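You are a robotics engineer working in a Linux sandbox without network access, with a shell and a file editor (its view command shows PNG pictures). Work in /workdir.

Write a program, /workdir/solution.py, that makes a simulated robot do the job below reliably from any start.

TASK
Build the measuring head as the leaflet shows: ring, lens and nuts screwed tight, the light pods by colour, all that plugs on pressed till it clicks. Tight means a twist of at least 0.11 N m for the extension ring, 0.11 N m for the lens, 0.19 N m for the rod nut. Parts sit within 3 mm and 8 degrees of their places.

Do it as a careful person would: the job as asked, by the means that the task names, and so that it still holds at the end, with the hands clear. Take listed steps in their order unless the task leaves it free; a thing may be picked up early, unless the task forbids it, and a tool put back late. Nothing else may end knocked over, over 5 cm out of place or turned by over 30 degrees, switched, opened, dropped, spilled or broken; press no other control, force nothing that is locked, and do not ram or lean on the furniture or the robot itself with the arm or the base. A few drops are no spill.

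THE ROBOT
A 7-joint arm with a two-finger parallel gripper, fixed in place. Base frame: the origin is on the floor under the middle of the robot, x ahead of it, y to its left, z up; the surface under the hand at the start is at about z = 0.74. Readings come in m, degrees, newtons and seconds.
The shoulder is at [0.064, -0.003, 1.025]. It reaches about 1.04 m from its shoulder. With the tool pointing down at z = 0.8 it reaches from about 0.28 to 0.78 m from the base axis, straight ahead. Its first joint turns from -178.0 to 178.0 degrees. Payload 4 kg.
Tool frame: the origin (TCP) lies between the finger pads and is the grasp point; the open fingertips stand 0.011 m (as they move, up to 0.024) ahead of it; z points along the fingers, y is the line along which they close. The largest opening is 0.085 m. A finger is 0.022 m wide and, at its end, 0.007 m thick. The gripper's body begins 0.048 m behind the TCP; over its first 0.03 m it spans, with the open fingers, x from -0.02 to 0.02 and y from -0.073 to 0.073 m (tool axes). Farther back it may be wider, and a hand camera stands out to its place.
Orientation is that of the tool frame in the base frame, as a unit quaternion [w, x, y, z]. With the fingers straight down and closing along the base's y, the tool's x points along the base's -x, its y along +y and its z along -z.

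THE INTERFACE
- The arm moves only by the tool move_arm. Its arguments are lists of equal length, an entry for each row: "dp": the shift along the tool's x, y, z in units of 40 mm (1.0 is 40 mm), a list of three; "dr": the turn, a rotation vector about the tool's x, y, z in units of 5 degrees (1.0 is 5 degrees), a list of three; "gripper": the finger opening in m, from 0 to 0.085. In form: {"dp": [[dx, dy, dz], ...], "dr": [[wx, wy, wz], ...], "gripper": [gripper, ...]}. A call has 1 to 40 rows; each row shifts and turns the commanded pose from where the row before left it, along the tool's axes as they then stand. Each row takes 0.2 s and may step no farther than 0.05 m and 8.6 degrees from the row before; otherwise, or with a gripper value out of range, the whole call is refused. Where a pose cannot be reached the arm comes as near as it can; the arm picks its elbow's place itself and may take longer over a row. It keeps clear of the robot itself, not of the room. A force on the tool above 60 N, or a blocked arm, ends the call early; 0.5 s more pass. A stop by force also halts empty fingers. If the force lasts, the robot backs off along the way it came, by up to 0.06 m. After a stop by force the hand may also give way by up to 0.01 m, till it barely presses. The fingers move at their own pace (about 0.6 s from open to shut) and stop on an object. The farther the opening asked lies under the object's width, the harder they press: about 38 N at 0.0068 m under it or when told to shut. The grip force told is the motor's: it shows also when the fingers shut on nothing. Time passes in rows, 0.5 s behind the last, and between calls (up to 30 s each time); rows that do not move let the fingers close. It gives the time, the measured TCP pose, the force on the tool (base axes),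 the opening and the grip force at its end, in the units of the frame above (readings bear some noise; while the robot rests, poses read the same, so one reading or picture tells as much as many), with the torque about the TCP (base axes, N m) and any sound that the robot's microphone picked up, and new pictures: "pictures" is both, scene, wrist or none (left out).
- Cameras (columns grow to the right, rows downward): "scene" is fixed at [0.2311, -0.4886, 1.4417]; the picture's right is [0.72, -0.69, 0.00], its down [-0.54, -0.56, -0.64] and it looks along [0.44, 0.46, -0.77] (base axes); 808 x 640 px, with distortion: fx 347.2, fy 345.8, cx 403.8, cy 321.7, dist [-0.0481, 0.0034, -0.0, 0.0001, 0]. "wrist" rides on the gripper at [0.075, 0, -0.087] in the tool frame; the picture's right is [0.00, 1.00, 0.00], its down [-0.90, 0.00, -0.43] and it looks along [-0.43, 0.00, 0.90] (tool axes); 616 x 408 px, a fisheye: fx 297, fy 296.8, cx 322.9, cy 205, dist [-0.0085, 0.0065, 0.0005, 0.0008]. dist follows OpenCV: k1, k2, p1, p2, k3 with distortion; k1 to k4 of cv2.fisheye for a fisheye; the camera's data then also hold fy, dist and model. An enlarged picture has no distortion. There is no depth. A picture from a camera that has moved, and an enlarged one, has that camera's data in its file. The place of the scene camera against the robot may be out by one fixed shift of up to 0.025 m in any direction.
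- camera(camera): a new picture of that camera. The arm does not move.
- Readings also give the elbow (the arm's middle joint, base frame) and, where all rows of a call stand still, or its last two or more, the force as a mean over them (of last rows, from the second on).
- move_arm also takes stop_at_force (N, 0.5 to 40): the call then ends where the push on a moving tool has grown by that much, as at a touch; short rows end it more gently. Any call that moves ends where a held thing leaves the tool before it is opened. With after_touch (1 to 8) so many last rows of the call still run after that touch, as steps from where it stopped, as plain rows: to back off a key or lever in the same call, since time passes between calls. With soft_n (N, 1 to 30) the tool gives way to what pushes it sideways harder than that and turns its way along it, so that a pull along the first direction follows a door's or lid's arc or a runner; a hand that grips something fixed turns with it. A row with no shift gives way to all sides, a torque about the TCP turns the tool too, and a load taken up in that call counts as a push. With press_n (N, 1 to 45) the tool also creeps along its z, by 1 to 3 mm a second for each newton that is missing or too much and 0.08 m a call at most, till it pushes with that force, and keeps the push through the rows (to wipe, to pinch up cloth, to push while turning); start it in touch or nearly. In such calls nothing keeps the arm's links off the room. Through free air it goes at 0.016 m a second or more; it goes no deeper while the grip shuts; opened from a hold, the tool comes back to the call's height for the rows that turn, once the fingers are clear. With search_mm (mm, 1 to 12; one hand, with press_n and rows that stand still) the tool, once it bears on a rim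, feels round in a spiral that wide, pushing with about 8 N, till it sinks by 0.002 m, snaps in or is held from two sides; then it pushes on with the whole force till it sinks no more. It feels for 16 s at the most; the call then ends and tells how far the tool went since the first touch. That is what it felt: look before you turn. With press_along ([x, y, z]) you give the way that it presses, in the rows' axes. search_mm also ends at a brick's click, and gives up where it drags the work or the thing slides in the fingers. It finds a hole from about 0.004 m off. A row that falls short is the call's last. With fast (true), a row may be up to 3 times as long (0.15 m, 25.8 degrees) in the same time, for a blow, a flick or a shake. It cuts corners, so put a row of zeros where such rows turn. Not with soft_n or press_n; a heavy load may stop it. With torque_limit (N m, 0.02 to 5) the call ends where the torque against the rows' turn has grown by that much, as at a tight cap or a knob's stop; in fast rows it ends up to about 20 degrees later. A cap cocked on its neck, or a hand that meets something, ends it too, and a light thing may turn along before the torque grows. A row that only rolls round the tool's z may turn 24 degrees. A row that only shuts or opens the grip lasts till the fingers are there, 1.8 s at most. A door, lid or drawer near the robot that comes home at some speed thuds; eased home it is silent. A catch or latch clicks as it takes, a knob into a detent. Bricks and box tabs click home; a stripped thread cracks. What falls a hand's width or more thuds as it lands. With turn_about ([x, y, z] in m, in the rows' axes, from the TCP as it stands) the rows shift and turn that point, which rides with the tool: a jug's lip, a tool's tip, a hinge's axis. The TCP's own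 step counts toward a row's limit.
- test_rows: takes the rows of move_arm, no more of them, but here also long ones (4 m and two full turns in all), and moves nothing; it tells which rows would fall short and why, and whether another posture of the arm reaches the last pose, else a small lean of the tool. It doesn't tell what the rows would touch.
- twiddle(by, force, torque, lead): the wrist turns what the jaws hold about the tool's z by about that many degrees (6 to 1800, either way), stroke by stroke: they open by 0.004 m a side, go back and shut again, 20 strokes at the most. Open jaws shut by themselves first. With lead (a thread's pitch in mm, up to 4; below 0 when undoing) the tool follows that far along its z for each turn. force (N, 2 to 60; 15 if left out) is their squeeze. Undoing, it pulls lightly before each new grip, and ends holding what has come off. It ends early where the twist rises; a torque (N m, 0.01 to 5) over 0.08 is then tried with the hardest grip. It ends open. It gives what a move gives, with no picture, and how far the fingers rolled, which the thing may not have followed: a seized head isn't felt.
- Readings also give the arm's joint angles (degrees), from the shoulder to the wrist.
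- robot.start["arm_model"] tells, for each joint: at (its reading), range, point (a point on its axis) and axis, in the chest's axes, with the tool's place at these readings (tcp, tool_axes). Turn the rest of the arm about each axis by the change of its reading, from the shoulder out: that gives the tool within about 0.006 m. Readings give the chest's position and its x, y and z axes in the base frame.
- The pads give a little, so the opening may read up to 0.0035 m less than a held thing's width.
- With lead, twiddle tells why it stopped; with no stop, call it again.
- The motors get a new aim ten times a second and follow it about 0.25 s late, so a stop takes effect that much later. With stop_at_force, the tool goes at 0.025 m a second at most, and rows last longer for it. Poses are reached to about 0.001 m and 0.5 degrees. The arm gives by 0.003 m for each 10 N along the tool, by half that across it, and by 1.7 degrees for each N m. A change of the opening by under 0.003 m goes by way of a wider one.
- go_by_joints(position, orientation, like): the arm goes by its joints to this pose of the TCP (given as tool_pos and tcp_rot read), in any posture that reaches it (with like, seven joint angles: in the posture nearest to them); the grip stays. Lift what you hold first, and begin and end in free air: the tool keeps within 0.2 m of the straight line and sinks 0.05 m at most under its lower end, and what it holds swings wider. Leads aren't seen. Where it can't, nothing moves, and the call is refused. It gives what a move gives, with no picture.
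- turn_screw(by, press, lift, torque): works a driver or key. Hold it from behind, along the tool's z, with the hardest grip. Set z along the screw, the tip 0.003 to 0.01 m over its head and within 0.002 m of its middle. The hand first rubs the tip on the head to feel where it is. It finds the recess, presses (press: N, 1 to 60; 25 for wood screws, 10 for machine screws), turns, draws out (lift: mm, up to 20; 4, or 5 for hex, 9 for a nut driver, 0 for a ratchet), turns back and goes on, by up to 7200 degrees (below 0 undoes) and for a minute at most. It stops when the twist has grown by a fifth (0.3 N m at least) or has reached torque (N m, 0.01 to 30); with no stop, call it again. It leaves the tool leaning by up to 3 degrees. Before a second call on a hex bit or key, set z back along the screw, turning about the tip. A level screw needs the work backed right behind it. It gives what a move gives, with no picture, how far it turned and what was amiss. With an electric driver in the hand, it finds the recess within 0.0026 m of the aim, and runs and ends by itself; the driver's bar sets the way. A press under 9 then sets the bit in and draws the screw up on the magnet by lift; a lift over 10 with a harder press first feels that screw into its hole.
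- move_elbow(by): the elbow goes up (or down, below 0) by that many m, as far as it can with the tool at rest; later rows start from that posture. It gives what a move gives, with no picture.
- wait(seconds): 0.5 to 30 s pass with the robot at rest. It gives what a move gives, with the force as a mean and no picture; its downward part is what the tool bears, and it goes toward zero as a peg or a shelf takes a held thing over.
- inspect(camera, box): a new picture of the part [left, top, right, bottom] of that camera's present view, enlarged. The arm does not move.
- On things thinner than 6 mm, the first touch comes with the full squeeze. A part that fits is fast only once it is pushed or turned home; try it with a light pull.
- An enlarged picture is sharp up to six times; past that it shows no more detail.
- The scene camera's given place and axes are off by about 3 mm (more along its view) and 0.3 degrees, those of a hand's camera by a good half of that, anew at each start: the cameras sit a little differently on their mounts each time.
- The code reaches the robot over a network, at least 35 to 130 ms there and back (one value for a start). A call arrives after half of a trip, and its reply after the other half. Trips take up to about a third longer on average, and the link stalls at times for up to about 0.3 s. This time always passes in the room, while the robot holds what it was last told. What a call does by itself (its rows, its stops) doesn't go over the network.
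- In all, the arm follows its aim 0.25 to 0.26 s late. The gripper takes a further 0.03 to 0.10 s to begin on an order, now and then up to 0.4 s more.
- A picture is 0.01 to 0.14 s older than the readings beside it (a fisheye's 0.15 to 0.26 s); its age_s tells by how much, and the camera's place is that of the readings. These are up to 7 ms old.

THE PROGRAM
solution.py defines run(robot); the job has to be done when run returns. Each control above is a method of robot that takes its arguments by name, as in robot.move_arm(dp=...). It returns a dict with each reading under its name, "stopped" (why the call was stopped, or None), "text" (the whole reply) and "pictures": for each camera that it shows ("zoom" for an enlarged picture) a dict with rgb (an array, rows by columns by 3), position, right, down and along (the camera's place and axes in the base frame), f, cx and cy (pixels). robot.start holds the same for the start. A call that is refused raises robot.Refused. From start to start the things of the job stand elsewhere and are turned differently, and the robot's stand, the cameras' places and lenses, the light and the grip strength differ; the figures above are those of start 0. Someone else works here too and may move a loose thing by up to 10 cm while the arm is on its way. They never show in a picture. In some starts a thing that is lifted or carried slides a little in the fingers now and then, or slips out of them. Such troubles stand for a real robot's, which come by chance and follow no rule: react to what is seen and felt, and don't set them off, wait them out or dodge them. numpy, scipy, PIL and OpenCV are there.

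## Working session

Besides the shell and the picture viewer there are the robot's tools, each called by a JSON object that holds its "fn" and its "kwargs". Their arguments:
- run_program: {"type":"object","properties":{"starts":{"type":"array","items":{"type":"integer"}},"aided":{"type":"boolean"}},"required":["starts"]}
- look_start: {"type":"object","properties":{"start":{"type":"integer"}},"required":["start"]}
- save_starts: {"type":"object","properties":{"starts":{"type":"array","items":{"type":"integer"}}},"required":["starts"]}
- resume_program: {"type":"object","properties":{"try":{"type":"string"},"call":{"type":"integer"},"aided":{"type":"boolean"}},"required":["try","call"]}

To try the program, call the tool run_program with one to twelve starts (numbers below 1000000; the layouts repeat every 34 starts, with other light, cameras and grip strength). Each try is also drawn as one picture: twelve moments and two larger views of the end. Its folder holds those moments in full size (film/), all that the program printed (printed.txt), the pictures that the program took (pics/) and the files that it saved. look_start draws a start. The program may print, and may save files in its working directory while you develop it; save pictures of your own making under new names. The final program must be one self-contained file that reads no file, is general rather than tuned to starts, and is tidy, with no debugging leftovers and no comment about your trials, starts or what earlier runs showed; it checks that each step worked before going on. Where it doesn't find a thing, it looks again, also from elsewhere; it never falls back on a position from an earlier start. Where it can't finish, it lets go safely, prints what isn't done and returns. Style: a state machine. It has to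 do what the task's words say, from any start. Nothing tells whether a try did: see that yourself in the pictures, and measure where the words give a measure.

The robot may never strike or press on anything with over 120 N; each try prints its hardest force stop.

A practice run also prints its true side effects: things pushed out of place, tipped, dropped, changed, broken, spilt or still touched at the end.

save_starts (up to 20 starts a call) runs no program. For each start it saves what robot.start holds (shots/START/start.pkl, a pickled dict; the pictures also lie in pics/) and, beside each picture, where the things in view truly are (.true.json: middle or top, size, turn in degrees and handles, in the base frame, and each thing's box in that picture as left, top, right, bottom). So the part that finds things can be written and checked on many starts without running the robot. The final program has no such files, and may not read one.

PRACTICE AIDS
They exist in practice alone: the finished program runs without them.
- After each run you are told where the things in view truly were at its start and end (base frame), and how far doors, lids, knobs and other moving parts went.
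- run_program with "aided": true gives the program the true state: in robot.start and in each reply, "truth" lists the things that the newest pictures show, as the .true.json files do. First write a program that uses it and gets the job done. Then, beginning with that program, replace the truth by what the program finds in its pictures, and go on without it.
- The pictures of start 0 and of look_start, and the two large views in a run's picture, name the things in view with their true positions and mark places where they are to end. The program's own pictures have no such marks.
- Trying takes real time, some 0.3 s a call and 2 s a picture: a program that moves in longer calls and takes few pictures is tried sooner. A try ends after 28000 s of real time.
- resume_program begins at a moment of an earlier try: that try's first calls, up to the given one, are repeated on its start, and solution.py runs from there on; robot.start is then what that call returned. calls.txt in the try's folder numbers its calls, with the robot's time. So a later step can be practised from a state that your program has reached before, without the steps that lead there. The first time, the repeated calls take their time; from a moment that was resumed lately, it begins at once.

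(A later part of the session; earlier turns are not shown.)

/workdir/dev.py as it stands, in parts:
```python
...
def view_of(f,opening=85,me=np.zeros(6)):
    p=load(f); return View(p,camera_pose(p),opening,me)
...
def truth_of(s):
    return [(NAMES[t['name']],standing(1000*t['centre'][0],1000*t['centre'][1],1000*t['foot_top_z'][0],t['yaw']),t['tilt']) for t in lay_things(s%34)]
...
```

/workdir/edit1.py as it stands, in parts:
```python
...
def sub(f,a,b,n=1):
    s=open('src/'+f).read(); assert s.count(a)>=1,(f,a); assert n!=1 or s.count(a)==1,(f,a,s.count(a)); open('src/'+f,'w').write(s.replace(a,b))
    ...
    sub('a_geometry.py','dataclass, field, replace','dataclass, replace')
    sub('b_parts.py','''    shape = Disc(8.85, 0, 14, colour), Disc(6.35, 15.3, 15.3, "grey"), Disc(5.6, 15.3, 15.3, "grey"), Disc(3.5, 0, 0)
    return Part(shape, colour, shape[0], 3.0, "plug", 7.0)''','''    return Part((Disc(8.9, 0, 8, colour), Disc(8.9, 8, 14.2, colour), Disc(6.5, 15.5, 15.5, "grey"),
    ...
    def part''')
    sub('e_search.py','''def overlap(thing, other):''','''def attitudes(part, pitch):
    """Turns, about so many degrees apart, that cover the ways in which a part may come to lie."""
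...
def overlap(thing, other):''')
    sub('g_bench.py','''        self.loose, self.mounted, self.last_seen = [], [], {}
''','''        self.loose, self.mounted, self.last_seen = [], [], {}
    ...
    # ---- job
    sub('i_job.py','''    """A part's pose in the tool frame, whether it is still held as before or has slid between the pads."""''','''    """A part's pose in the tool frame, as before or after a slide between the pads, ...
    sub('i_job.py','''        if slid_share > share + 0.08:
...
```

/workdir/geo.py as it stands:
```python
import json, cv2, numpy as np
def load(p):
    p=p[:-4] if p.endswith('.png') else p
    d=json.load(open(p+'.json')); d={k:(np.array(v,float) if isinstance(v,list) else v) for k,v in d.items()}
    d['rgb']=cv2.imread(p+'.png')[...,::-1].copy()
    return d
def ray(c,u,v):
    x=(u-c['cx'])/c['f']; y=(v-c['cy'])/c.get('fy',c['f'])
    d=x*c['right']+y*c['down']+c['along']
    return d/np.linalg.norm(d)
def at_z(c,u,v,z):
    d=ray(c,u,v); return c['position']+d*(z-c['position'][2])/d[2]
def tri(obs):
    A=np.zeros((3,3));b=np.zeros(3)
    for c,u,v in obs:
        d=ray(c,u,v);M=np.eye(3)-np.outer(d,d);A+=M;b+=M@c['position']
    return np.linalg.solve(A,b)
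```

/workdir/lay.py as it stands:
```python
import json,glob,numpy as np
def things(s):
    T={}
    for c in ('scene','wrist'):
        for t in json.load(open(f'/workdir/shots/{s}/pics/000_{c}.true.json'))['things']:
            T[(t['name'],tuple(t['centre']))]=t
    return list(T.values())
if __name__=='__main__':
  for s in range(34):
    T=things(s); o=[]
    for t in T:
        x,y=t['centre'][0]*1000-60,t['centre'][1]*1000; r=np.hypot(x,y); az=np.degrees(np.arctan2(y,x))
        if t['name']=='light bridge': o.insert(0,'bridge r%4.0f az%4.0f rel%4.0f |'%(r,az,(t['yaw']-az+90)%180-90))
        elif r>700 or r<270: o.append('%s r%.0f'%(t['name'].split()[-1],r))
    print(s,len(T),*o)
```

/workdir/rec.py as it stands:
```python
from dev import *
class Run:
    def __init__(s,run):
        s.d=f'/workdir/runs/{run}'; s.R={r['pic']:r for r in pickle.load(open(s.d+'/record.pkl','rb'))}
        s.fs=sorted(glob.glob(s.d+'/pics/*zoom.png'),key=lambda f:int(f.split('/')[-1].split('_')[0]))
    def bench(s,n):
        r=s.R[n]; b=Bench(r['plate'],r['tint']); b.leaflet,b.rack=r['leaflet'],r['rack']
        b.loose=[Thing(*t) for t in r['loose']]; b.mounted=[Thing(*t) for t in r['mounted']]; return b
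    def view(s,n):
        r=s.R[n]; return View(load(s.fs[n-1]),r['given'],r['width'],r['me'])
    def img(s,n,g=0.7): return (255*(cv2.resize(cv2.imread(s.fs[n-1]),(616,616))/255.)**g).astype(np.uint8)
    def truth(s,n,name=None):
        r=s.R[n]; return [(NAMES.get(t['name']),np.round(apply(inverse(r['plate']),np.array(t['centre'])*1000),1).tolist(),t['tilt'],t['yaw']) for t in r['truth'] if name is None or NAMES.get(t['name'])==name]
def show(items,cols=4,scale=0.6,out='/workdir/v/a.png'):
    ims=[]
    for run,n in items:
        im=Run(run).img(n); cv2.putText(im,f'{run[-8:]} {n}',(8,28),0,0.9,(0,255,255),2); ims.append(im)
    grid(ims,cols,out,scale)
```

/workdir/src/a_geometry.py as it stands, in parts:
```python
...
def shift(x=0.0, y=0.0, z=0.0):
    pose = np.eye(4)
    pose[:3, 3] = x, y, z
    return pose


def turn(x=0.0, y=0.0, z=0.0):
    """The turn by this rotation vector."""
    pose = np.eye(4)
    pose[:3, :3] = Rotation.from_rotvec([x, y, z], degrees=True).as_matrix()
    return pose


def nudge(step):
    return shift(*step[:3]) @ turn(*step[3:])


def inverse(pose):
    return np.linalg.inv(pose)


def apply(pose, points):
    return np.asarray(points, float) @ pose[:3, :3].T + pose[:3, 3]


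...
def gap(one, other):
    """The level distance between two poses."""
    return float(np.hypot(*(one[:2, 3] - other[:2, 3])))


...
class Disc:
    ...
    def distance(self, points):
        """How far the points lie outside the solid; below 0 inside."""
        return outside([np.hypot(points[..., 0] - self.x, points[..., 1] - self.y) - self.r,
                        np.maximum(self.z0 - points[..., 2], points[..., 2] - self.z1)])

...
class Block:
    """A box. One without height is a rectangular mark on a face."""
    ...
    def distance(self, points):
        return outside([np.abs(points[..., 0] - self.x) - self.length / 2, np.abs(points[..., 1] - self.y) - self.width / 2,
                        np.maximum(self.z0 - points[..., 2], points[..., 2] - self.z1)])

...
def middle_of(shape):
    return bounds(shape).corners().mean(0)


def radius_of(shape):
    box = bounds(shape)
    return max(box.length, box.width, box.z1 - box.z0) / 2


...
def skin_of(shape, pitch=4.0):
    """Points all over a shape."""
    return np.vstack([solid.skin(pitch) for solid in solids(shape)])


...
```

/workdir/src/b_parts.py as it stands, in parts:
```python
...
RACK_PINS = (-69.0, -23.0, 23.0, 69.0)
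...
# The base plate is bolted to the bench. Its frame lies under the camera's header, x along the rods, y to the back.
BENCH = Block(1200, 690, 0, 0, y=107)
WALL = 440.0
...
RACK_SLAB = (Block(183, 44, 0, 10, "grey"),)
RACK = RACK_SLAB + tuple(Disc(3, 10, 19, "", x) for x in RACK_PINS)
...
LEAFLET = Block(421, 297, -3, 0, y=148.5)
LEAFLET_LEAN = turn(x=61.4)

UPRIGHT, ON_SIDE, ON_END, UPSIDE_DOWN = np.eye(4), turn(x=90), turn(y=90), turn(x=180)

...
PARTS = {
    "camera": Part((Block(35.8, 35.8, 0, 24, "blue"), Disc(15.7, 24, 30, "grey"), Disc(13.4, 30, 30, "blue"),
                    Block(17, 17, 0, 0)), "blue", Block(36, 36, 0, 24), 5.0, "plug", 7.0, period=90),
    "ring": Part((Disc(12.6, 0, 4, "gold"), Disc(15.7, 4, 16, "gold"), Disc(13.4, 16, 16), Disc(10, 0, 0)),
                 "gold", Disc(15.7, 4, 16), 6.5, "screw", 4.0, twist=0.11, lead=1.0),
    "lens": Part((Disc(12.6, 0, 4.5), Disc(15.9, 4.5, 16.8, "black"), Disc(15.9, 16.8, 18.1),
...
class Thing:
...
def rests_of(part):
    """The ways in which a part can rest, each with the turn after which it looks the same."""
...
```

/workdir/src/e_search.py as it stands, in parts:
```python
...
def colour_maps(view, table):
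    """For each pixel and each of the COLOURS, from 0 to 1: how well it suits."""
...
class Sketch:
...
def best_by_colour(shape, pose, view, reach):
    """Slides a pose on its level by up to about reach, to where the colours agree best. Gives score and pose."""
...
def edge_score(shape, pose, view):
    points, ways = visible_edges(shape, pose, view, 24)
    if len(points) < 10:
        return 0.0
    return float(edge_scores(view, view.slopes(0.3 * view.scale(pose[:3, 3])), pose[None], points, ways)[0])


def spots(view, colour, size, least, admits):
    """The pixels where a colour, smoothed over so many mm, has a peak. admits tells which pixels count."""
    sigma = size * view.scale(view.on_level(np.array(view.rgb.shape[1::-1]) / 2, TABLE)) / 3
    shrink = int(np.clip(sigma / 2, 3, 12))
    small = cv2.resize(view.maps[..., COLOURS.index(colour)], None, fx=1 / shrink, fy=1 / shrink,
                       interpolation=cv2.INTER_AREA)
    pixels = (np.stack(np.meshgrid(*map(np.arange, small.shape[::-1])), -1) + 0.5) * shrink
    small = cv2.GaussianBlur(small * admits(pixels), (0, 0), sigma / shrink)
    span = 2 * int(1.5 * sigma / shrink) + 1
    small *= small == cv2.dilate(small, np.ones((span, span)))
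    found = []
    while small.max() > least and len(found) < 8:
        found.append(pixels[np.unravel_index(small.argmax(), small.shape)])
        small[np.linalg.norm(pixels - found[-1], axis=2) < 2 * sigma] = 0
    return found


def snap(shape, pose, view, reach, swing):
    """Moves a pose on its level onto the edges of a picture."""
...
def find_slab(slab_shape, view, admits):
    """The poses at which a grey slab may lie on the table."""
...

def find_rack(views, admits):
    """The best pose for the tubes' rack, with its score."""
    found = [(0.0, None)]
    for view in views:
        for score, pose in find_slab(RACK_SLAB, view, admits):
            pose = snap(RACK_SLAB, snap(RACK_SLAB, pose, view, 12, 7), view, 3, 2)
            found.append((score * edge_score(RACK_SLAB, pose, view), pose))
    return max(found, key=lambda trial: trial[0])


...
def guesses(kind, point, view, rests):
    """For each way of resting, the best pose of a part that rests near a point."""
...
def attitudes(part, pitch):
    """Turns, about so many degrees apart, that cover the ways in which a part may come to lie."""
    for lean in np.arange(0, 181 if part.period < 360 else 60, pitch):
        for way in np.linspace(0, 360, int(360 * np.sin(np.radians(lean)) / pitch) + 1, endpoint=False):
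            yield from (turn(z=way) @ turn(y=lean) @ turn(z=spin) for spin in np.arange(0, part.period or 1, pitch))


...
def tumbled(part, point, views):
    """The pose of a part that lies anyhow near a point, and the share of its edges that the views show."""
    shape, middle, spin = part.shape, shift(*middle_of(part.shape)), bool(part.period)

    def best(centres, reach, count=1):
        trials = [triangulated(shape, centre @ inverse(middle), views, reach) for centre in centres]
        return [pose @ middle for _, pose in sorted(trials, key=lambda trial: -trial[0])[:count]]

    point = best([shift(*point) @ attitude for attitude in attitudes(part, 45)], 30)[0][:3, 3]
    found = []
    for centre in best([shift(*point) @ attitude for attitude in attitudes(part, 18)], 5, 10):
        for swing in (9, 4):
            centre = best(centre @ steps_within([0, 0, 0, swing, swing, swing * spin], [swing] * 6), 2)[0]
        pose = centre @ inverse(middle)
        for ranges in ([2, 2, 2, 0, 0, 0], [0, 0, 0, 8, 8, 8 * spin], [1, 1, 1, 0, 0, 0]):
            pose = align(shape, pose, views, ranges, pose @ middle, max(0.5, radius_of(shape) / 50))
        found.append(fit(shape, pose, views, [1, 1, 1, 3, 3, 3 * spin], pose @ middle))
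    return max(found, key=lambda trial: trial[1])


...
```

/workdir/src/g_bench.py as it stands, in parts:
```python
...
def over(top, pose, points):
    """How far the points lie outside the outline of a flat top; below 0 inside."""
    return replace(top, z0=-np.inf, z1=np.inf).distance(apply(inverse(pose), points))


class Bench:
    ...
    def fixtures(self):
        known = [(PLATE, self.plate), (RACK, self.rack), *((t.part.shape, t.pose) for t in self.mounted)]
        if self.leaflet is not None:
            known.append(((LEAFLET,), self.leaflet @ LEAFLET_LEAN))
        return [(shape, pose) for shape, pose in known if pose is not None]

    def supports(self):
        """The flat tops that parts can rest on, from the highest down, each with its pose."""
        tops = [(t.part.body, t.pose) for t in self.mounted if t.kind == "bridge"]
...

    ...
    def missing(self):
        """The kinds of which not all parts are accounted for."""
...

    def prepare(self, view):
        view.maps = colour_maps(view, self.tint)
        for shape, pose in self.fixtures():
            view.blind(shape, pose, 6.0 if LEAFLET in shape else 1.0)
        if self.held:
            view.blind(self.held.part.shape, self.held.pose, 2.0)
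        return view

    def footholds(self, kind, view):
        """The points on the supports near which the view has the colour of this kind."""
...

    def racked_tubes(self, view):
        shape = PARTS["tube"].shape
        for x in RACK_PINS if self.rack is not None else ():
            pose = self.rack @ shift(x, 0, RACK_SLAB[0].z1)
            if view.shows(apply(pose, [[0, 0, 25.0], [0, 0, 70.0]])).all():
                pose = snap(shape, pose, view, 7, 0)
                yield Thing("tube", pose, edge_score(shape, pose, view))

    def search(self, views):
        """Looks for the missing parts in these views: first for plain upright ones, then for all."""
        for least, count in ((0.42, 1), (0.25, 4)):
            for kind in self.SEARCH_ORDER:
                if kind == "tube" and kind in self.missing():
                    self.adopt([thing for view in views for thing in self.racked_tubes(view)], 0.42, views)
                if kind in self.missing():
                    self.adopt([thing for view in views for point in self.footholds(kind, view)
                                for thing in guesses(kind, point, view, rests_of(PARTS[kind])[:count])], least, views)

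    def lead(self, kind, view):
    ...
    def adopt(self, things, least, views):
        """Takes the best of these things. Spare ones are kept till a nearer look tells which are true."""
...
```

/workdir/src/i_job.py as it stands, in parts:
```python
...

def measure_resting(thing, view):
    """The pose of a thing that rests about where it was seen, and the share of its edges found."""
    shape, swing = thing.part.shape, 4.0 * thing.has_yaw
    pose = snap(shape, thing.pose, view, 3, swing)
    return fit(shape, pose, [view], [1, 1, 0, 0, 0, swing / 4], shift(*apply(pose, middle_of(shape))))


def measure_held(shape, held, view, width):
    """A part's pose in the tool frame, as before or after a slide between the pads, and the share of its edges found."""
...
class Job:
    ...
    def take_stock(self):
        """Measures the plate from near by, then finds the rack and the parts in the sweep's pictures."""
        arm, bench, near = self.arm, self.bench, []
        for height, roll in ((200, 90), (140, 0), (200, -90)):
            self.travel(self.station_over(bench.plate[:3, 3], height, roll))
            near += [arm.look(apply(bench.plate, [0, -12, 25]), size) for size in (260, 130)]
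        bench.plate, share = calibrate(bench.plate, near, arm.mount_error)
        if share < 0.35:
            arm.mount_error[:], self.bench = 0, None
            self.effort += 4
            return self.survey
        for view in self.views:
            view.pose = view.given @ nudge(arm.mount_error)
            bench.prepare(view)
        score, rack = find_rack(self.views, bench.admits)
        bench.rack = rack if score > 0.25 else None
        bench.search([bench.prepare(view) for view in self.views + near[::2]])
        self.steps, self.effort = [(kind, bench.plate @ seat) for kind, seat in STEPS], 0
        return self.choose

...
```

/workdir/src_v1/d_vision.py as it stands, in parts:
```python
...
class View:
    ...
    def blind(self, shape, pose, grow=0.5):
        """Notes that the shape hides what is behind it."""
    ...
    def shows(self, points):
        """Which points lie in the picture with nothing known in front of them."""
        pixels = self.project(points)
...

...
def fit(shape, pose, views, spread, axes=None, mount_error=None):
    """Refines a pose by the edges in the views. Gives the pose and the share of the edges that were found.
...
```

```bash
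cd /workdir; cp -r src src_v2; for r in 020_start70 021_start70; do echo == $r; grep -n -i -E "STOPPED|DROP |left the tool|slip" runs/$r/log.txt | cut -c1-200 | head -30; done; grep -h "tumbled" runs/021_*/log.txt | cut -c1-170; for r in runs/021_*; do echo $r $(grep -c tumbled $r/log.txt); done; cat dev.py | head -60; cat t3.py t4.py
```

```text
== 020_start70
10:   88 c36       move_arm {} off [ -64.5 -105.8   80. ] F [-0.4, -1.4, -0.4] w 0.0 29.0 {'stopped': 'stopped in row 8: the held thing left the tool; the commanded pose is now the measured one', 'sto
11:   88 c36     STOPPED in carry stopped in row 8: the held thing left the tool; the commanded pose is now the measured one [426.   96.4 849.8] [12.4, 30.6, -0.7, 106.8, -2.0, 51.6, -9.2]
42:  268 c103      twiddle {'by': 1800, 'force': 15, 'torque': 0.2, 'lead': 1.0} off [0.3 0.2 0.2] F [0.05, 0.05, -0.03] w 48.0 0.1 {'stopped': 'the twist at the wrist rose to the torque asked for', '
54:  390 c129      twiddle {'by': 1800, 'force': 15, 'torque': 0.2, 'lead': 1.0} off [0.9 0.3 2.9] F [0.22, -0.11, -0.11] w 46.4 0.0 {'stopped': 'the twist at the wrist rose to the torque asked for', 
70:  452 c169      move_arm {} off [ 45.9 319.6   0.2] F [-0.6, 0.1, 0.4] w 32.4 39.9 {'stopped': "stopped in row 4: the force on the tool changed by as much as was asked; the commanded pose now lies 
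== 021_start70
10:   82 c38   DROP camera at [-373.  -12.  111.]
11:   87 c39       move_arm {} off [-12.9 -28.   81.1] F [0.01, 0.11, -0.13] w 0.0 32.2 {'stopped': 'INJECTED DROP'}
12:   87 c39     STOPPED in carry INJECTED DROP [478.4 174.5 851.2] [19.8, 38.7, -4.6, 90.5, 3.3, 60.8, -2.0]
42:  150 c83   DROP ring at [-0. -0. 76.]
43:  154 c84       move_arm {} off [ 0.  -0.3  7.6] F [-0.38, 0.17, 0.04] w 31.7 39.9 {'stopped': 'INJECTED DROP'}
44:  154 c84     STOPPED in insert INJECTED DROP [ 489.6 -198.   815.9] [-16.7, 38.5, 12.5, 98.9, -11.1, 44.3, 4.4]
48:  157 c87       move_arm {} off [ 0.   0.3 47.7] F [0.53, -0.41, -0.22] w 0.1 23.8 {'stopped': 'stopped in row 2: the held thing left the tool; the commanded pose is now the measured one', 'stopped
59:  197 c102      twiddle {'by': -1800, 'force': 15, 'torque': 0.5, 'lead': -1.0}  F [-0.09, 0.11, -0.15] w 47.4 0.1 {'stopped': 'the twist at the wrist rose to the torque asked for', 'fingers rolled
60:  211 c103      twiddle {'by': -1800, 'force': 15, 'torque': 0.5, 'lead': -1.0}  F [-0.11, -0.07, 0.12] w 47.8 0.0 {'stopped': 'the twist at the wrist rose to the torque asked for', 'fingers rolled
61:  224 c104      twiddle {'by': -1800, 'force': 15, 'torque': 0.5, 'lead': -1.0}  F [0.22, 0.17, -0.01] w 47.6 0.0 {'stopped': 'the twist at the wrist rose to the torque asked for', 'fingers rolled'
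62:  238 c105      twiddle {'by': -1800, 'force': 15, 'torque': 0.5, 'lead': -1.0}  F [0.02, -0.02, -0.07] w 47.6 0.0 {'stopped': 'the twist at the wrist rose to the torque asked for', 'fingers rolled
73:  281 c121      twiddle {'by': -1800, 'force': 15, 'torque': 0.5, 'lead': -1.0}  F [-0.01, -0.13, 0.09] w 47.5 0.1 {'stopped': 'the twist at the wrist rose to the torque asked for', 'fingers rolled
74:  295 c122      twiddle {'by': -1800, 'force': 15, 'torque': 0.5, 'lead': -1.0}  F [-0.1, 0.05, -0.06] w 47.5 0.0 {'stopped': 'the twist at the wrist rose to the torque asked for', 'fingers rolled'
75:  310 c123      twiddle {'by': -1800, 'force': 15, 'torque': 0.5, 'lead': -1.0}  F [-0.05, 0.14, 0.19] w 47.5 0.0 {'stopped': 'the twist at the wrist rose to the torque asked for', 'fingers rolled'
76:  324 c124      twiddle {'by': -1800, 'force': 15, 'torque': 0.5, 'lead': -1.0}  F [-0.04, -0.11, 0.02] w 47.5 0.1 {'stopped': 'the twist at the wrist rose to the torque asked for', 'fingers rolled
87:  366 c141      twiddle {'by': -1800, 'force': 15, 'torque': 0.5, 'lead': -1.0}  F [-0.07, -0.25, 0.12] w 47.8 0.0 {'stopped': 'the twist at the wrist rose to the torque asked for', 'fingers rolled
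88:  381 c142      twiddle {'by': -1800, 'force': 15, 'torque': 0.5, 'lead': -1.0}  F [0.05, 0.07, 0.26] w 47.8 0.0 {'stopped': 'the twist at the wrist rose to the torque asked for', 'fingers rolled':
89:  395 c143      twiddle {'by': -1800, 'force': 15, 'torque': 0.5, 'lead': -1.0}  F [0.37, -0.05, 0.08] w 47.8 0.1 {'stopped': 'the twist at the wrist rose to the torque asked for', 'fingers rolled'
90:  408 c144      twiddle {'by': -1800, 'force': 15, 'torque': 0.5, 'lead': -1.0}  F [-0.07, 0.03, 0.03] w 47.8 0.0 {'stopped': 'the twist at the wrist rose to the torque asked for', 'fingers rolled'
101:  449 c161      twiddle {'by': -1800, 'force': 15, 'torque': 0.5, 'lead': -1.0}  F [-0.02, -0.05, -0.05] w 48.0 0.0 {'stopped': 'the twist at the wrist rose to the torque asked for', 'fingers roll
102:  464 c162      twiddle {'by': -1800, 'force': 15, 'torque': 0.5, 'lead': -1.0}  F [0.04, -0.01, 0.03] w 48.0 0.0 {'stopped': 'the twist at the wrist rose to the torque asked for', 'fingers rolled
103:  478 c163      twiddle {'by': -1800, 'force': 15, 'torque': 0.5, 'lead': -1.0}  F [0.3, 0.17, -0.14] w 48.0 0.1 {'stopped': 'the twist at the wrist rose to the torque asked for', 'fingers rolled'
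104:  493 c164      twiddle {'by': -1800, 'force': 15, 'torque': 0.5, 'lead': -1.0}  F [0.03, 0.14, -0.07] w 48.0 0.0 {'stopped': 'the twist at the wrist rose to the torque asked for', 'fingers rolled
115:  535 c180      twiddle {'by': -1800, 'force': 15, 'torque': 0.5, 'lead': -1.0}  F [0.13, -0.1, -0.17] w 47.3 0.2 {'stopped': 'the twist at the wrist rose to the torque asked for', 'fingers rolled
116:  549 c181      twiddle {'by': -1800, 'force': 15, 'torque': 0.5, 'lead': -1.0}  F [0.05, -0.07, -0.05] w 47.8 0.0 {'stopped': 'the twist at the wrist rose to the torque asked for', 'fingers rolle
117:  562 c182      twiddle {'by': -1800, 'force': 15, 'torque': 0.5, 'lead': -1.0}  F [-0.06, -0.09, -0.16] w 47.6 0.1 {'stopped': 'the twist at the wrist rose to the torque asked for', 'fingers roll
118:  576 c183      twiddle {'by': -1800, 'force': 15, 'torque': 0.5, 'lead': -1.0}  F [0.16, -0.22, -0.27] w 47.6 0.0 {'stopped': 'the twist at the wrist rose to the torque asked for', 'fingers rolle
129:  619 c199      twiddle {'by': -1800, 'force': 15, 'torque': 0.5, 'lead': -1.0}  F [-0.08, 0.14, 0.06] w 47.7 0.1 {'stopped': 'the twist at the wrist rose to the torque asked for', 'fingers rolled
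130:  633 c200      twiddle {'by': -1800, 'force': 15, 'torque': 0.5, 'lead': -1.0}  F [-0.13, -0.03, 0.0] w 46.9 0.1 {'stopped': 'the twist at the wrist rose to the torque asked for', 'fingers rolled
131:  646 c201      twiddle {'by': -1800, 'force': 15, 'torque': 0.5, 'lead': -1.0}  F [0.1, 0.02, 0.02] w 47.5 0.0 {'stopped': 'the twist at the wrist rose to the torque asked for', 'fingers rolled':
  171 c95       tumbled pic38 ring at [-0.  0. 50.] lean 2 share 0.73 TRUE-EST [-0.1  0.2  0.3] tilt 0 yaw 119.0
  254 c114      tumbled pic44 ring at [ 0.  0. 50.] lean 2 share 0.75 TRUE-EST [-0.   0.4  0.3] tilt 0 yaw 122.0
  338 c133      tumbled pic50 ring at [ 0.  0. 50.] lean 2 share 0.81 TRUE-EST [0.1 0.3 0.3] tilt 0 yaw 123.0
  423 c153      tumbled pic56 ring at [-0. -0. 50.] lean 1 share 0.73 TRUE-EST [ 0.5 -0.  -0.2] tilt 0 yaw 122.0
  507 c173      tumbled pic62 ring at [ 0.  1. 50.] lean 3 share 0.71 TRUE-EST [-0.4  0.4 -0. ] tilt 0 yaw 123.0
  591 c192      tumbled pic68 ring at [-0. -0. 50.] lean 3 share 0.73 TRUE-EST [0.2 0.1 0.2] tilt 0 yaw 122.0
  676 c211      tumbled pic74 ring at [-0.  1. 50.] lean 2 share 0.75 TRUE-EST [-0.4  0.  -0.2] tilt 0 yaw 122.0
  760 c230      tumbled pic80 ring at [ 0.  0. 50.] lean 1 share 0.72 TRUE-EST [-0.1  0.5  0.1] tilt 0 yaw 121.0
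  849 c252      tumbled pic86 ring at [ 0. -0. 49.] lean 3 share 0.68 TRUE-EST [0.4 0.3 0.5] tilt 0 yaw 123.0
  934 c273      tumbled pic92 ring at [-0. -0. 50.] lean 2 share 0.73 TRUE-EST [0.4 0.  0.2] tilt 0 yaw 121.0
 1018 c292      tumbled pic98 ring at [ 0.  0. 50.] lean 2 share 0.68 TRUE-EST [-0.2  0.4  0.5] tilt 0 yaw 121.0
 1105 c311      tumbled pic104 ring at [-0. -0. 50.] lean 2 share 0.78 TRUE-EST [ 0.1 -0.1  0.2] tilt 0 yaw 121.0
 1191 c330      tumbled pic110 ring at [ 0. -0. 50.] lean 2 share 0.71 TRUE-EST [0.3 0.5 0.3] tilt 0 yaw 122.0
 1277 c351      tumbled pic116 ring at [ 0.  0. 50.] lean 1 share 0.72 TRUE-EST [ 0.   0.4 -0.1] tilt 0 yaw 122.0
 1307 c365      tumbled pic122 ring at [-5.  4. 74.] lean 28 share 0.41 TRUE-EST [ -4.1  -4.5 -24.4] tilt 0 yaw 122.0
 1208 c665      tumbled pic185 nut at [219. -17.   3.] lean 88 share 0.42 TRUE-EST [69.6 68.6  3.7] tilt 0 yaw -105.0
 1462 c713      tumbled pic201 nut at [-15. 217.  12.] lean 16 share 0.39 TRUE-EST [-0.3  1.8  0.9] tilt 58 yaw -44.0
 1499 c730      tumbled pic209 nut at [-16. 218.  13.] lean 59 share 0.70 TRUE-EST [-0.6  0.4  0.1] tilt 58 yaw -44.0
  211 c118      tumbled pic42 ring at [-2.  1. 49.] lean 18 share 0.87 TRUE-EST [ 0.2  0.2 -0.1] tilt 17 yaw -39.0
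  632 c264      tumbled pic81 driver at [-321.  -61.   10.] lean 1 share 0.80 TRUE-EST [-0.5 -0.5 -0.7] tilt 0 yaw -61.0
 1124 c550      tumbled pic154 tube at [-296.   29.   64.] lean 161 share 0.17 TRUE-EST [  8.2  -2.7 -19. ] tilt 0 yaw -58.0
 1148 c558      tumbled pic158 tube at [-209.   29.   10.] lean 91 share 0.33 TRUE-EST [-53.2  59.2  35.5] tilt 0 yaw -58.0
 1240 c586      tumbled pic172 tube at [-268.   28.   16.] lean 126 share 0.13 TRUE-EST [-10.6  18.2  29.3] tilt 0 yaw -58.0
 1262 c594      tumbled pic176 tube at [-317.   55.   19.] lean 107 share 0.27 TRUE-EST [-19.5   3.5  25.8] tilt 0 yaw -58.0
 1288 c602      tumbled pic180 tube at [-347.   55.   21.] lean 11 share 0.21 TRUE-EST [  2.  -17.8  24. ] tilt 0 yaw -58.0
 1313 c610      tumbled pic184 tube at [-210.   29.   11.] lean 76 share 0.34 TRUE-EST [-53.3  58.2  34.5] tilt 0 yaw -58.0
 1338 c618      tumbled pic188 tube at [-199.   12.   37.] lean 144 share 0.23 TRUE-EST [-48.9  78.2   8.1] tilt 0 yaw -58.0
 1365 c628      tumbled pic193 tube at [-323.   50.  -15.] lean 77 share 0.31 TRUE-EST [-11.2   2.1  60.4] tilt 0 yaw -58.0
 1389 c636      tumbled pic197 tube at [-321.  -64.    9.] lean 177 share 0.46 TRUE-EST [91.5 46.5 36.3] tilt 0 yaw -58.0
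 1453 c654      tumbled pic206 tube at [-318.  -63.   11.] lean 175 share 0.46 TRUE-EST [88.8 47.5 34.1] tilt 0 yaw -58.0
 1502 c669      tumbled pic213 tube at [-285.   25.   24.] lean 86 share 0.23 TRUE-EST [ 2.9  7.9 20.7] tilt 0 yaw -58.0
 1563 c689      tumbled pic223 tube at [-314.  -59.    9.] lean 3 share 0.41 TRUE-EST [83.5 47.2 36.2] tilt 0 yaw -58.0
  139 c82       tumbled pic32 ring at [-137.  -85.    3.] lean 3 share 0.67 TRUE-EST [0.1 0.1 4.6] tilt 180 yaw -77.0
  379 c123      tumbled pic42 ring at [ 3.  3. 50.] lean 178 share 0.69 TRUE-EST [0.2 0.5 0.3] tilt 180 yaw 119.0
runs/021_start70 15
runs/021_start73 3
runs/021_start76 14
runs/021_start97 2
import glob, json, pickle, sys, time
exec(''.join(open(f).read() for f in sorted(glob.glob('/workdir/src/[a-z]_*.py'))))
from geo import load
np.set_printoptions(suppress=True,precision=2,linewidth=170)
def overlay(view,things,gamma=0.7,count=30):
    im=(255*(view.rgb[...,::-1]/255.)**gamma).astype(np.uint8).copy()
    for shape,pose in things:
        P,_=visible_edges(shape,pose,view,count)
        for p in view.project(apply(pose,P)): cv2.circle(im,(int(p[0]*16),int(p[1]*16)),18,(255,0,255),-1,cv2.LINE_AA,4)
    return im
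def grid(ims,cols,out,scale=1.0):
    ims=[cv2.resize(i,None,fx=scale,fy=scale,interpolation=cv2.INTER_AREA) for i in ims]; ims+=[ims[0]*0]*(-len(ims)%cols)
    cv2.imwrite(out,np.vstack([np.hstack(ims[k:k+cols]) for k in range(0,len(ims),cols)]))
from lay import things as lay_things
NAMES={'camera':'camera','extension ring':'ring','lens':'lens','filter':'filter','line laser':'laser','light driver':'driver','spacer tube':'tube','rod nut':'nut','light pod':'pod','light bridge':'bridge'}
def view_of(f,opening=85,me=np.zeros(6)):
    p=load(f); return View(p,camera_pose(p),opening,me)
def views_of(d): return [view_of(f) for f in sorted(glob.glob(d+'/pics/*zoom.png'))]
def truth_of(s):
    return [(NAMES[t['name']],standing(1000*t['centre'][0],1000*t['centre'][1],1000*t['foot_top_z'][0],t['yaw']),t['tilt']) for t in lay_things(s%34)]
SURV=[34,35,39,42,45,48,51,55,58,63,65]
from rec import *
r=Run('021_start76'); b=r.bench(19); me=r.R[19]['me']
views=[view_of(f,85,me) for f in r.fs[:12]]; b.rack=None
for v in views: b.prepare(v)
print('leaflet',(inverse(b.plate)@b.leaflet)[:3,3],yaw_of(inverse(b.plate)@b.leaflet))
ims=[]
for i,view in enumerate(views):
    for score,pose in find_slab(RACK_SLAB,view,b.admits):
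        pose=snap(RACK_SLAB,snap(RACK_SLAB,pose,view,12,7),view,3,2)
        print(i,(inverse(b.plate)@pose)[:3,3],'col %.2f edge %.2f'%(score,edge_score(RACK_SLAB,pose,view)),len(visible_edges(RACK_SLAB,pose,view,24)[0]))
        ims.append(cv2.resize(overlay(view,[(RACK,pose),((LEAFLET,),b.leaflet@LEAFLET_LEAN)],count=24),(616,616)))
grid(ims[:8],4,'v/a.png',0.7)
from rec import *
r=Run('021_start97')
for n in (49,54,59,64,69,74,79,84):
    if n not in r.R: continue
    b=r.bench(n); t=[t for t in b.loose if t.kind=='ring']
    if not t: continue
    t=t[0]; room=Room(b,[t]); spots=room.free_spots(t.part.shape,t.middle)
    g0=best_grasp(room,t,'stand'); g=best_grasp(room,t,'stand',goals_for(t.part,'stand',None,spots))
    print(n,r.R[n]['state'],'lean %.1f z %.1f r %.0f'%(lean_of(t.pose),t.middle[2],radius(t.middle)),'free',g0 and polar(g0.tool),'with goal',g and polar(g.tool))
    if n==49:
        yaws=closing_yaws(t,room.plate)
        for tilt in (30,37,45,53,60,-30,-37,-45,-53,-60):
            for gr in grasps(t,'stand',yaws,tilt,0):
                sh=hand_shape(round(gr.opening))
                tools=[goal@inverse(gr.held) for grp in goals_for(t.part,'stand',None,spots) for goal in grp]
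                print(tilt,'roll %.0f'%polar(gr.tool)[3],'reach',reachable(gr.tool),reachable(shift(z=90)@gr.tool),'low %.1f'%(lowest(sh[4:],gr.tool)-TABLE),'clear %.1f'%room.clearance(sh,gr.tool,20),'| goal tilt %.0f low %.1f'%(tilt_of(tools[0]),lowest(sh[4:],tools[0])-TABLE),'n',sum(np.isfinite(room.hand_cost(k,gr.opening,90)) for k in tools))
```

```bash
cd /workdir; cat > edit3.py <<'EOF'
from edit1 import sub
# ---- rack
sub('e_search.py','''def find_rack(views, admits):
    """The best pose for the tubes' rack, with its score."""
    found = [(0.0, None)]
    for view in views:
        for score, pose in find_slab(RACK_SLAB, view, admits):
            pose = snap(RACK_SLAB, snap(RACK_SLAB, pose, view, 12, 7), view, 3, 2)
            found.append((score * edge_score(RACK_SLAB, pose, view), pose))
    return max(found, key=lambda trial: trial[0])
''','''def find_racks(views, admits):
    """The poses at which the tubes' rack may be, the likeliest first."""
    found = []
    for view in views:
        for score, pose in find_slab(RACK_SLAB, view, admits):
            pose = snap(RACK_SLAB, snap(RACK_SLAB, pose, view, 12, 7), view, 3, 2)
            found.append((score * edge_score(RACK_SLAB, pose, view), pose))
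    return [pose for score, pose in sorted(found, key=lambda trial: -trial[0]) if score > 0.25]


def racked_tubes(rack, views):
    """The tubes that the views show on a rack's pins."""
    shape, found = PARTS["tube"].shape, []
    for view in views:
        for x in RACK_PINS:
            pose = rack @ shift(x, 0, RACK_SLAB[0].z1)
            if view.shows(apply(pose, [[0, 0, 25.0], [0, 0, 70.0]])).all():
                pose = snap(shape, pose, view, 7, 0)
                found.append(Thing("tube", pose, edge_score(shape, pose, view)))
    return [thing for thing in found if thing.score > 0.42]
''')
sub('g_bench.py','''    def racked_tubes(self, view):
        shape = PARTS["tube"].shape
        for x in RACK_PINS if self.rack is not None else ():
            pose = self.rack @ shift(x, 0, RACK_SLAB[0].z1)
            if view.shows(apply(pose, [[0, 0, 25.0], [0, 0, 70.0]])).all():
                pose = snap(shape, pose, view, 7, 0)
                yield Thing("tube", pose, edge_score(shape, pose, view))

    def search(self, views):
        """Looks for the missing parts in these views: first for plain upright ones, then for all."""
        for least, count in ((0.42, 1), (0.25, 4)):
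            for kind in self.SEARCH_ORDER:
                if kind == "tube" and kind in self.missing():
                    self.adopt([thing for view in views for thing in self.racked_tubes(view)], 0.42, views)
                if kind in self.missing():
                    self.adopt([thing for view in views for point in self.footholds(kind, view)
                                for thing in guesses(kind, point, view, rests_of(PARTS[kind])[:count])], least, views)
''','''    def search_rack(self, views):
        """Finds the rack. It is told from other grey slabs by the tubes that stand on it."""
        def admits(points):
            return self.admits(points) & (over(LEAFLET_STAND, self.leaflet, points) > 0)

        self.rack = next((rack for rack in find_racks(views, admits) if racked_tubes(rack, views)), None)
        for view in views if self.rack is not None else ():
            view.blind(RACK, self.rack, 1.0)

    def candidates(self, kind, views, rests):
        """The things of this kind that the views may show, at rest in one of these ways."""
        racked = racked_tubes(self.rack, views) if kind == "tube" and self.rack is not None else []
        return racked + [thing for view in views for point in self.footholds(kind, view)
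                         for thing in guesses(kind, point, view, rests)]

    def search(self, views):
        """Looks for the missing parts in these views: first for plain upright ones, then for all."""
        if self.rack is None and "tube" in self.missing():
            self.search_rack(views)
        for least, count in ((0.42, 1), (0.25, 4)):
            for kind in self.SEARCH_ORDER:
                if kind in self.missing():
                    self.adopt(self.candidates(kind, views, rests_of(PARTS[kind])[:count]), least, views)

    def identify(self, kind, point, views):
        """Takes the pose that views from several sides bear out best for a part near a point, if there is one."""
        part, found = PARTS[kind], [(0.0, 0.0, None)]
        plain = [thing for thing in self.candidates(kind, views, rests_of(part))
                 if np.linalg.norm(thing.middle - point) < 30 + radius_of(part.shape)]
        fits = [(1.0, *measure_resting(thing, *views)) for thing in plain]
        for weight, pose, share in fits + [(0.9, *trial) for trial in tumbled(part, point, views)]:
            if min(top.distance(apply(inverse(at) @ pose, skin_of(part.shape))).min() for top, at in self.supports()) > -2.5:
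                colour = np.mean([best_by_colour(part.shape, pose, view, 0)[0] for view in views])
                found.append((weight * share * colour, share, pose))
        merit, share, pose = max(found, key=lambda trial: trial[0])
        if share > 0.45 and merit > 0.25:
            self.loose.append(Thing(kind, pose, examined=True))
        else:
            self.refuted.append(point)
''')
sub('b_parts.py','BENCH = Block(1200, 690, 0, 0, y=107)','BENCH = Block(1200, 690, -40, 0, y=107)')
sub('b_parts.py','''LEAFLET_LEAN = turn(x=61.4)
''','''LEAFLET_LEAN = turn(x=61.4)
LEAFLET_STAND = Block(421, 220, 0, 0, y=110)
''')
sub('e_search.py','''    """The pose of a part that lies anyhow near a point, and the share of its edges that the views show."""''',
 '''    """The likely poses of a part that lies anyhow near a point, each with the share of its edges that the views show."""''')
sub('e_search.py','''    found = []
    for centre in best([shift(*point) @ attitude for attitude in attitudes(part, 18)], 5, 10):''','''    for centre in best([shift(*point) @ attitude for attitude in attitudes(part, 18)], 5, 16):''')
sub('e_search.py','''        found.append(fit(shape, pose, views, [1, 1, 1, 3, 3, 3 * spin], pose @ middle))
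    return max(found, key=lambda trial: trial[1])
''','''        yield fit(shape, pose, views, [1, 1, 1, 3, 3, 3 * spin], pose @ middle)


def measure_resting(thing, *views):
    """The pose of a thing that rests about where it was seen, and the share of its edges found."""
    shape, swing = thing.part.shape, 4.0 * thing.has_yaw
    pose = snap(shape, thing.pose, views[0], 3, swing)
    return fit(shape, pose, views, [1, 1, 0, 0, 0, swing / 4], shift(*apply(pose, middle_of(shape))))
''')
sub('i_job.py','''def measure_resting(thing, view):
    """The pose of a thing that rests about where it was seen, and the share of its edges found."""
    shape, swing = thing.part.shape, 4.0 * thing.has_yaw
    pose = snap(shape, thing.pose, view, 3, swing)
    return fit(shape, pose, [view], [1, 1, 0, 0, 0, swing / 4], shift(*apply(pose, middle_of(shape))))


''','')
sub('g_bench.py','''    def prepare(self, view):
        view.maps = colour_maps(view, self.tint)
        for shape, pose in self.fixtures():
            view.blind(shape, pose, 6.0 if LEAFLET in shape else 1.0)
        if self.held:
''','''    def shade(self, view):
        """Notes in a view what the fixtures hide."""
        for shape, pose in self.fixtures():
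            view.blind(shape, pose, 6.0 if LEAFLET in shape else 1.0)
        return view

    def prepare(self, view):
        """Makes a view ready for finding loose parts in it."""
        view.maps = colour_maps(self.shade(view), self.tint)
        if self.held:
''')
sub('i_job.py','''            view.pose = view.given @ nudge(arm.mount_error)
            bench.prepare(view)
        score, rack = find_rack(self.views, bench.admits)
        bench.rack = rack if score > 0.25 else None
        bench.search(''','''            view.pose = view.given @ nudge(arm.mount_error)
        bench.search(''')
EOF
python edit3.py
cat > t5.py <<'EOF'
# initial search on all recorded surveys
from rec import *
for run in sys.argv[1:]:
    t0=time.time(); s=int(run.split('start')[1]); r=Run(run); n=min(r.R); 
    k=[k for k in sorted(r.R) if r.R[k]['state']!='take_stock'][0]; b=r.bench(k); me=r.R[k]['me']; b.rack=None; b.loose=[]; b.mounted=[]
    views=[view_of(f,85,me) for f in r.fs[:12]+r.fs[12:18:2]]
    b.search([b.prepare(v) for v in views])
    T=truth_of(s); out=[]
    for t in b.loose:
        d=min(gap(t.pose,p) for nme,p,_ in T if nme==t.kind.split()[-1])
        if d>3: out.append((t.kind,round(d),round(t.score,2)))
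    print(run,'rack',b.rack is not None and (inverse(b.plate)@b.rack)[:2,3].round(),'n',len(b.loose),'missing',b.missing(),'off',out,'min %.2f'%min(t.score for t in b.loose),'%.0fs'%(time.time()-t0),flush=True)
EOF
ls runs/020_start68 runs/021_start70; export OMP_NUM_THREADS=1; (timeout 500 python t5.py 021_start70 021_start73 & timeout 500 python t5.py 021_start76 021_start97; wait); cat p4.py
```

```text
runs/020_start68:
calls.txt
film
film.png
log.txt
pics
printed.txt
solution.py

runs/021_start70:
calls.txt
film
film.png
log.txt
pics
printed.txt
record.pkl
solution.py
021_start76 rack [-264.   29.] n 16 missing [] off [] min 0.48 14s
021_start70 rack [-308.  110.] n 16 missing [] off [] min 0.51 18s
021_start97 rack [-290.  110.] n 17 missing [] off [('tube', 606, 0.56), ('white pod', 220, 0.27)] min 0.27 18s
021_start73 rack [-232.   68.] n 17 missing ['red pod'] off [('nut', 97, 0.46), ('tube', 543, 0.55), ('laser', 19, 0.51), ('white pod', 212, 0.35)] min 0.35 22s
from dev import *
PL=pickle.load(open('plates.pkl','rb')); FX=pickle.load(open('fix.pkl','rb')); R={}
for s in [int(a) for a in sys.argv[1:]]:
    vs=views_of(f'runs/019_start{s}')[:10]; P,tint=PL[s]; t=time.time()
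    b=Bench(P,tint); b.leaflet,b.rack=FX[s]; C=[]
    for v in vs: b.prepare(v)
    t1=time.time()-t
    rt=[(round(c.score,2),round((inverse(b.rack)@c.pose)[0,3])) for v in vs for c in b.racked_tubes(v)]
    b.search(vs); T=lay_things(s%34)
    def err(c): return min([np.linalg.norm(c.middle-1000*np.array(t['centre'])) for t in T if NAMES[t['name']]==c.kind.split()[-1]]+[999])
    print(s,round(t1,1),round(time.time()-t,1),'missing',b.missing(),'|',*['%s %.2f %.0f%s,'%(c.kind,c.score,err(c),'' if lean_of(c.pose)<1 else ' L%d'%lean_of(c.pose)) for c in b.loose])
    print('   ',sorted(rt,key=lambda t:t[1]),flush=True)
```

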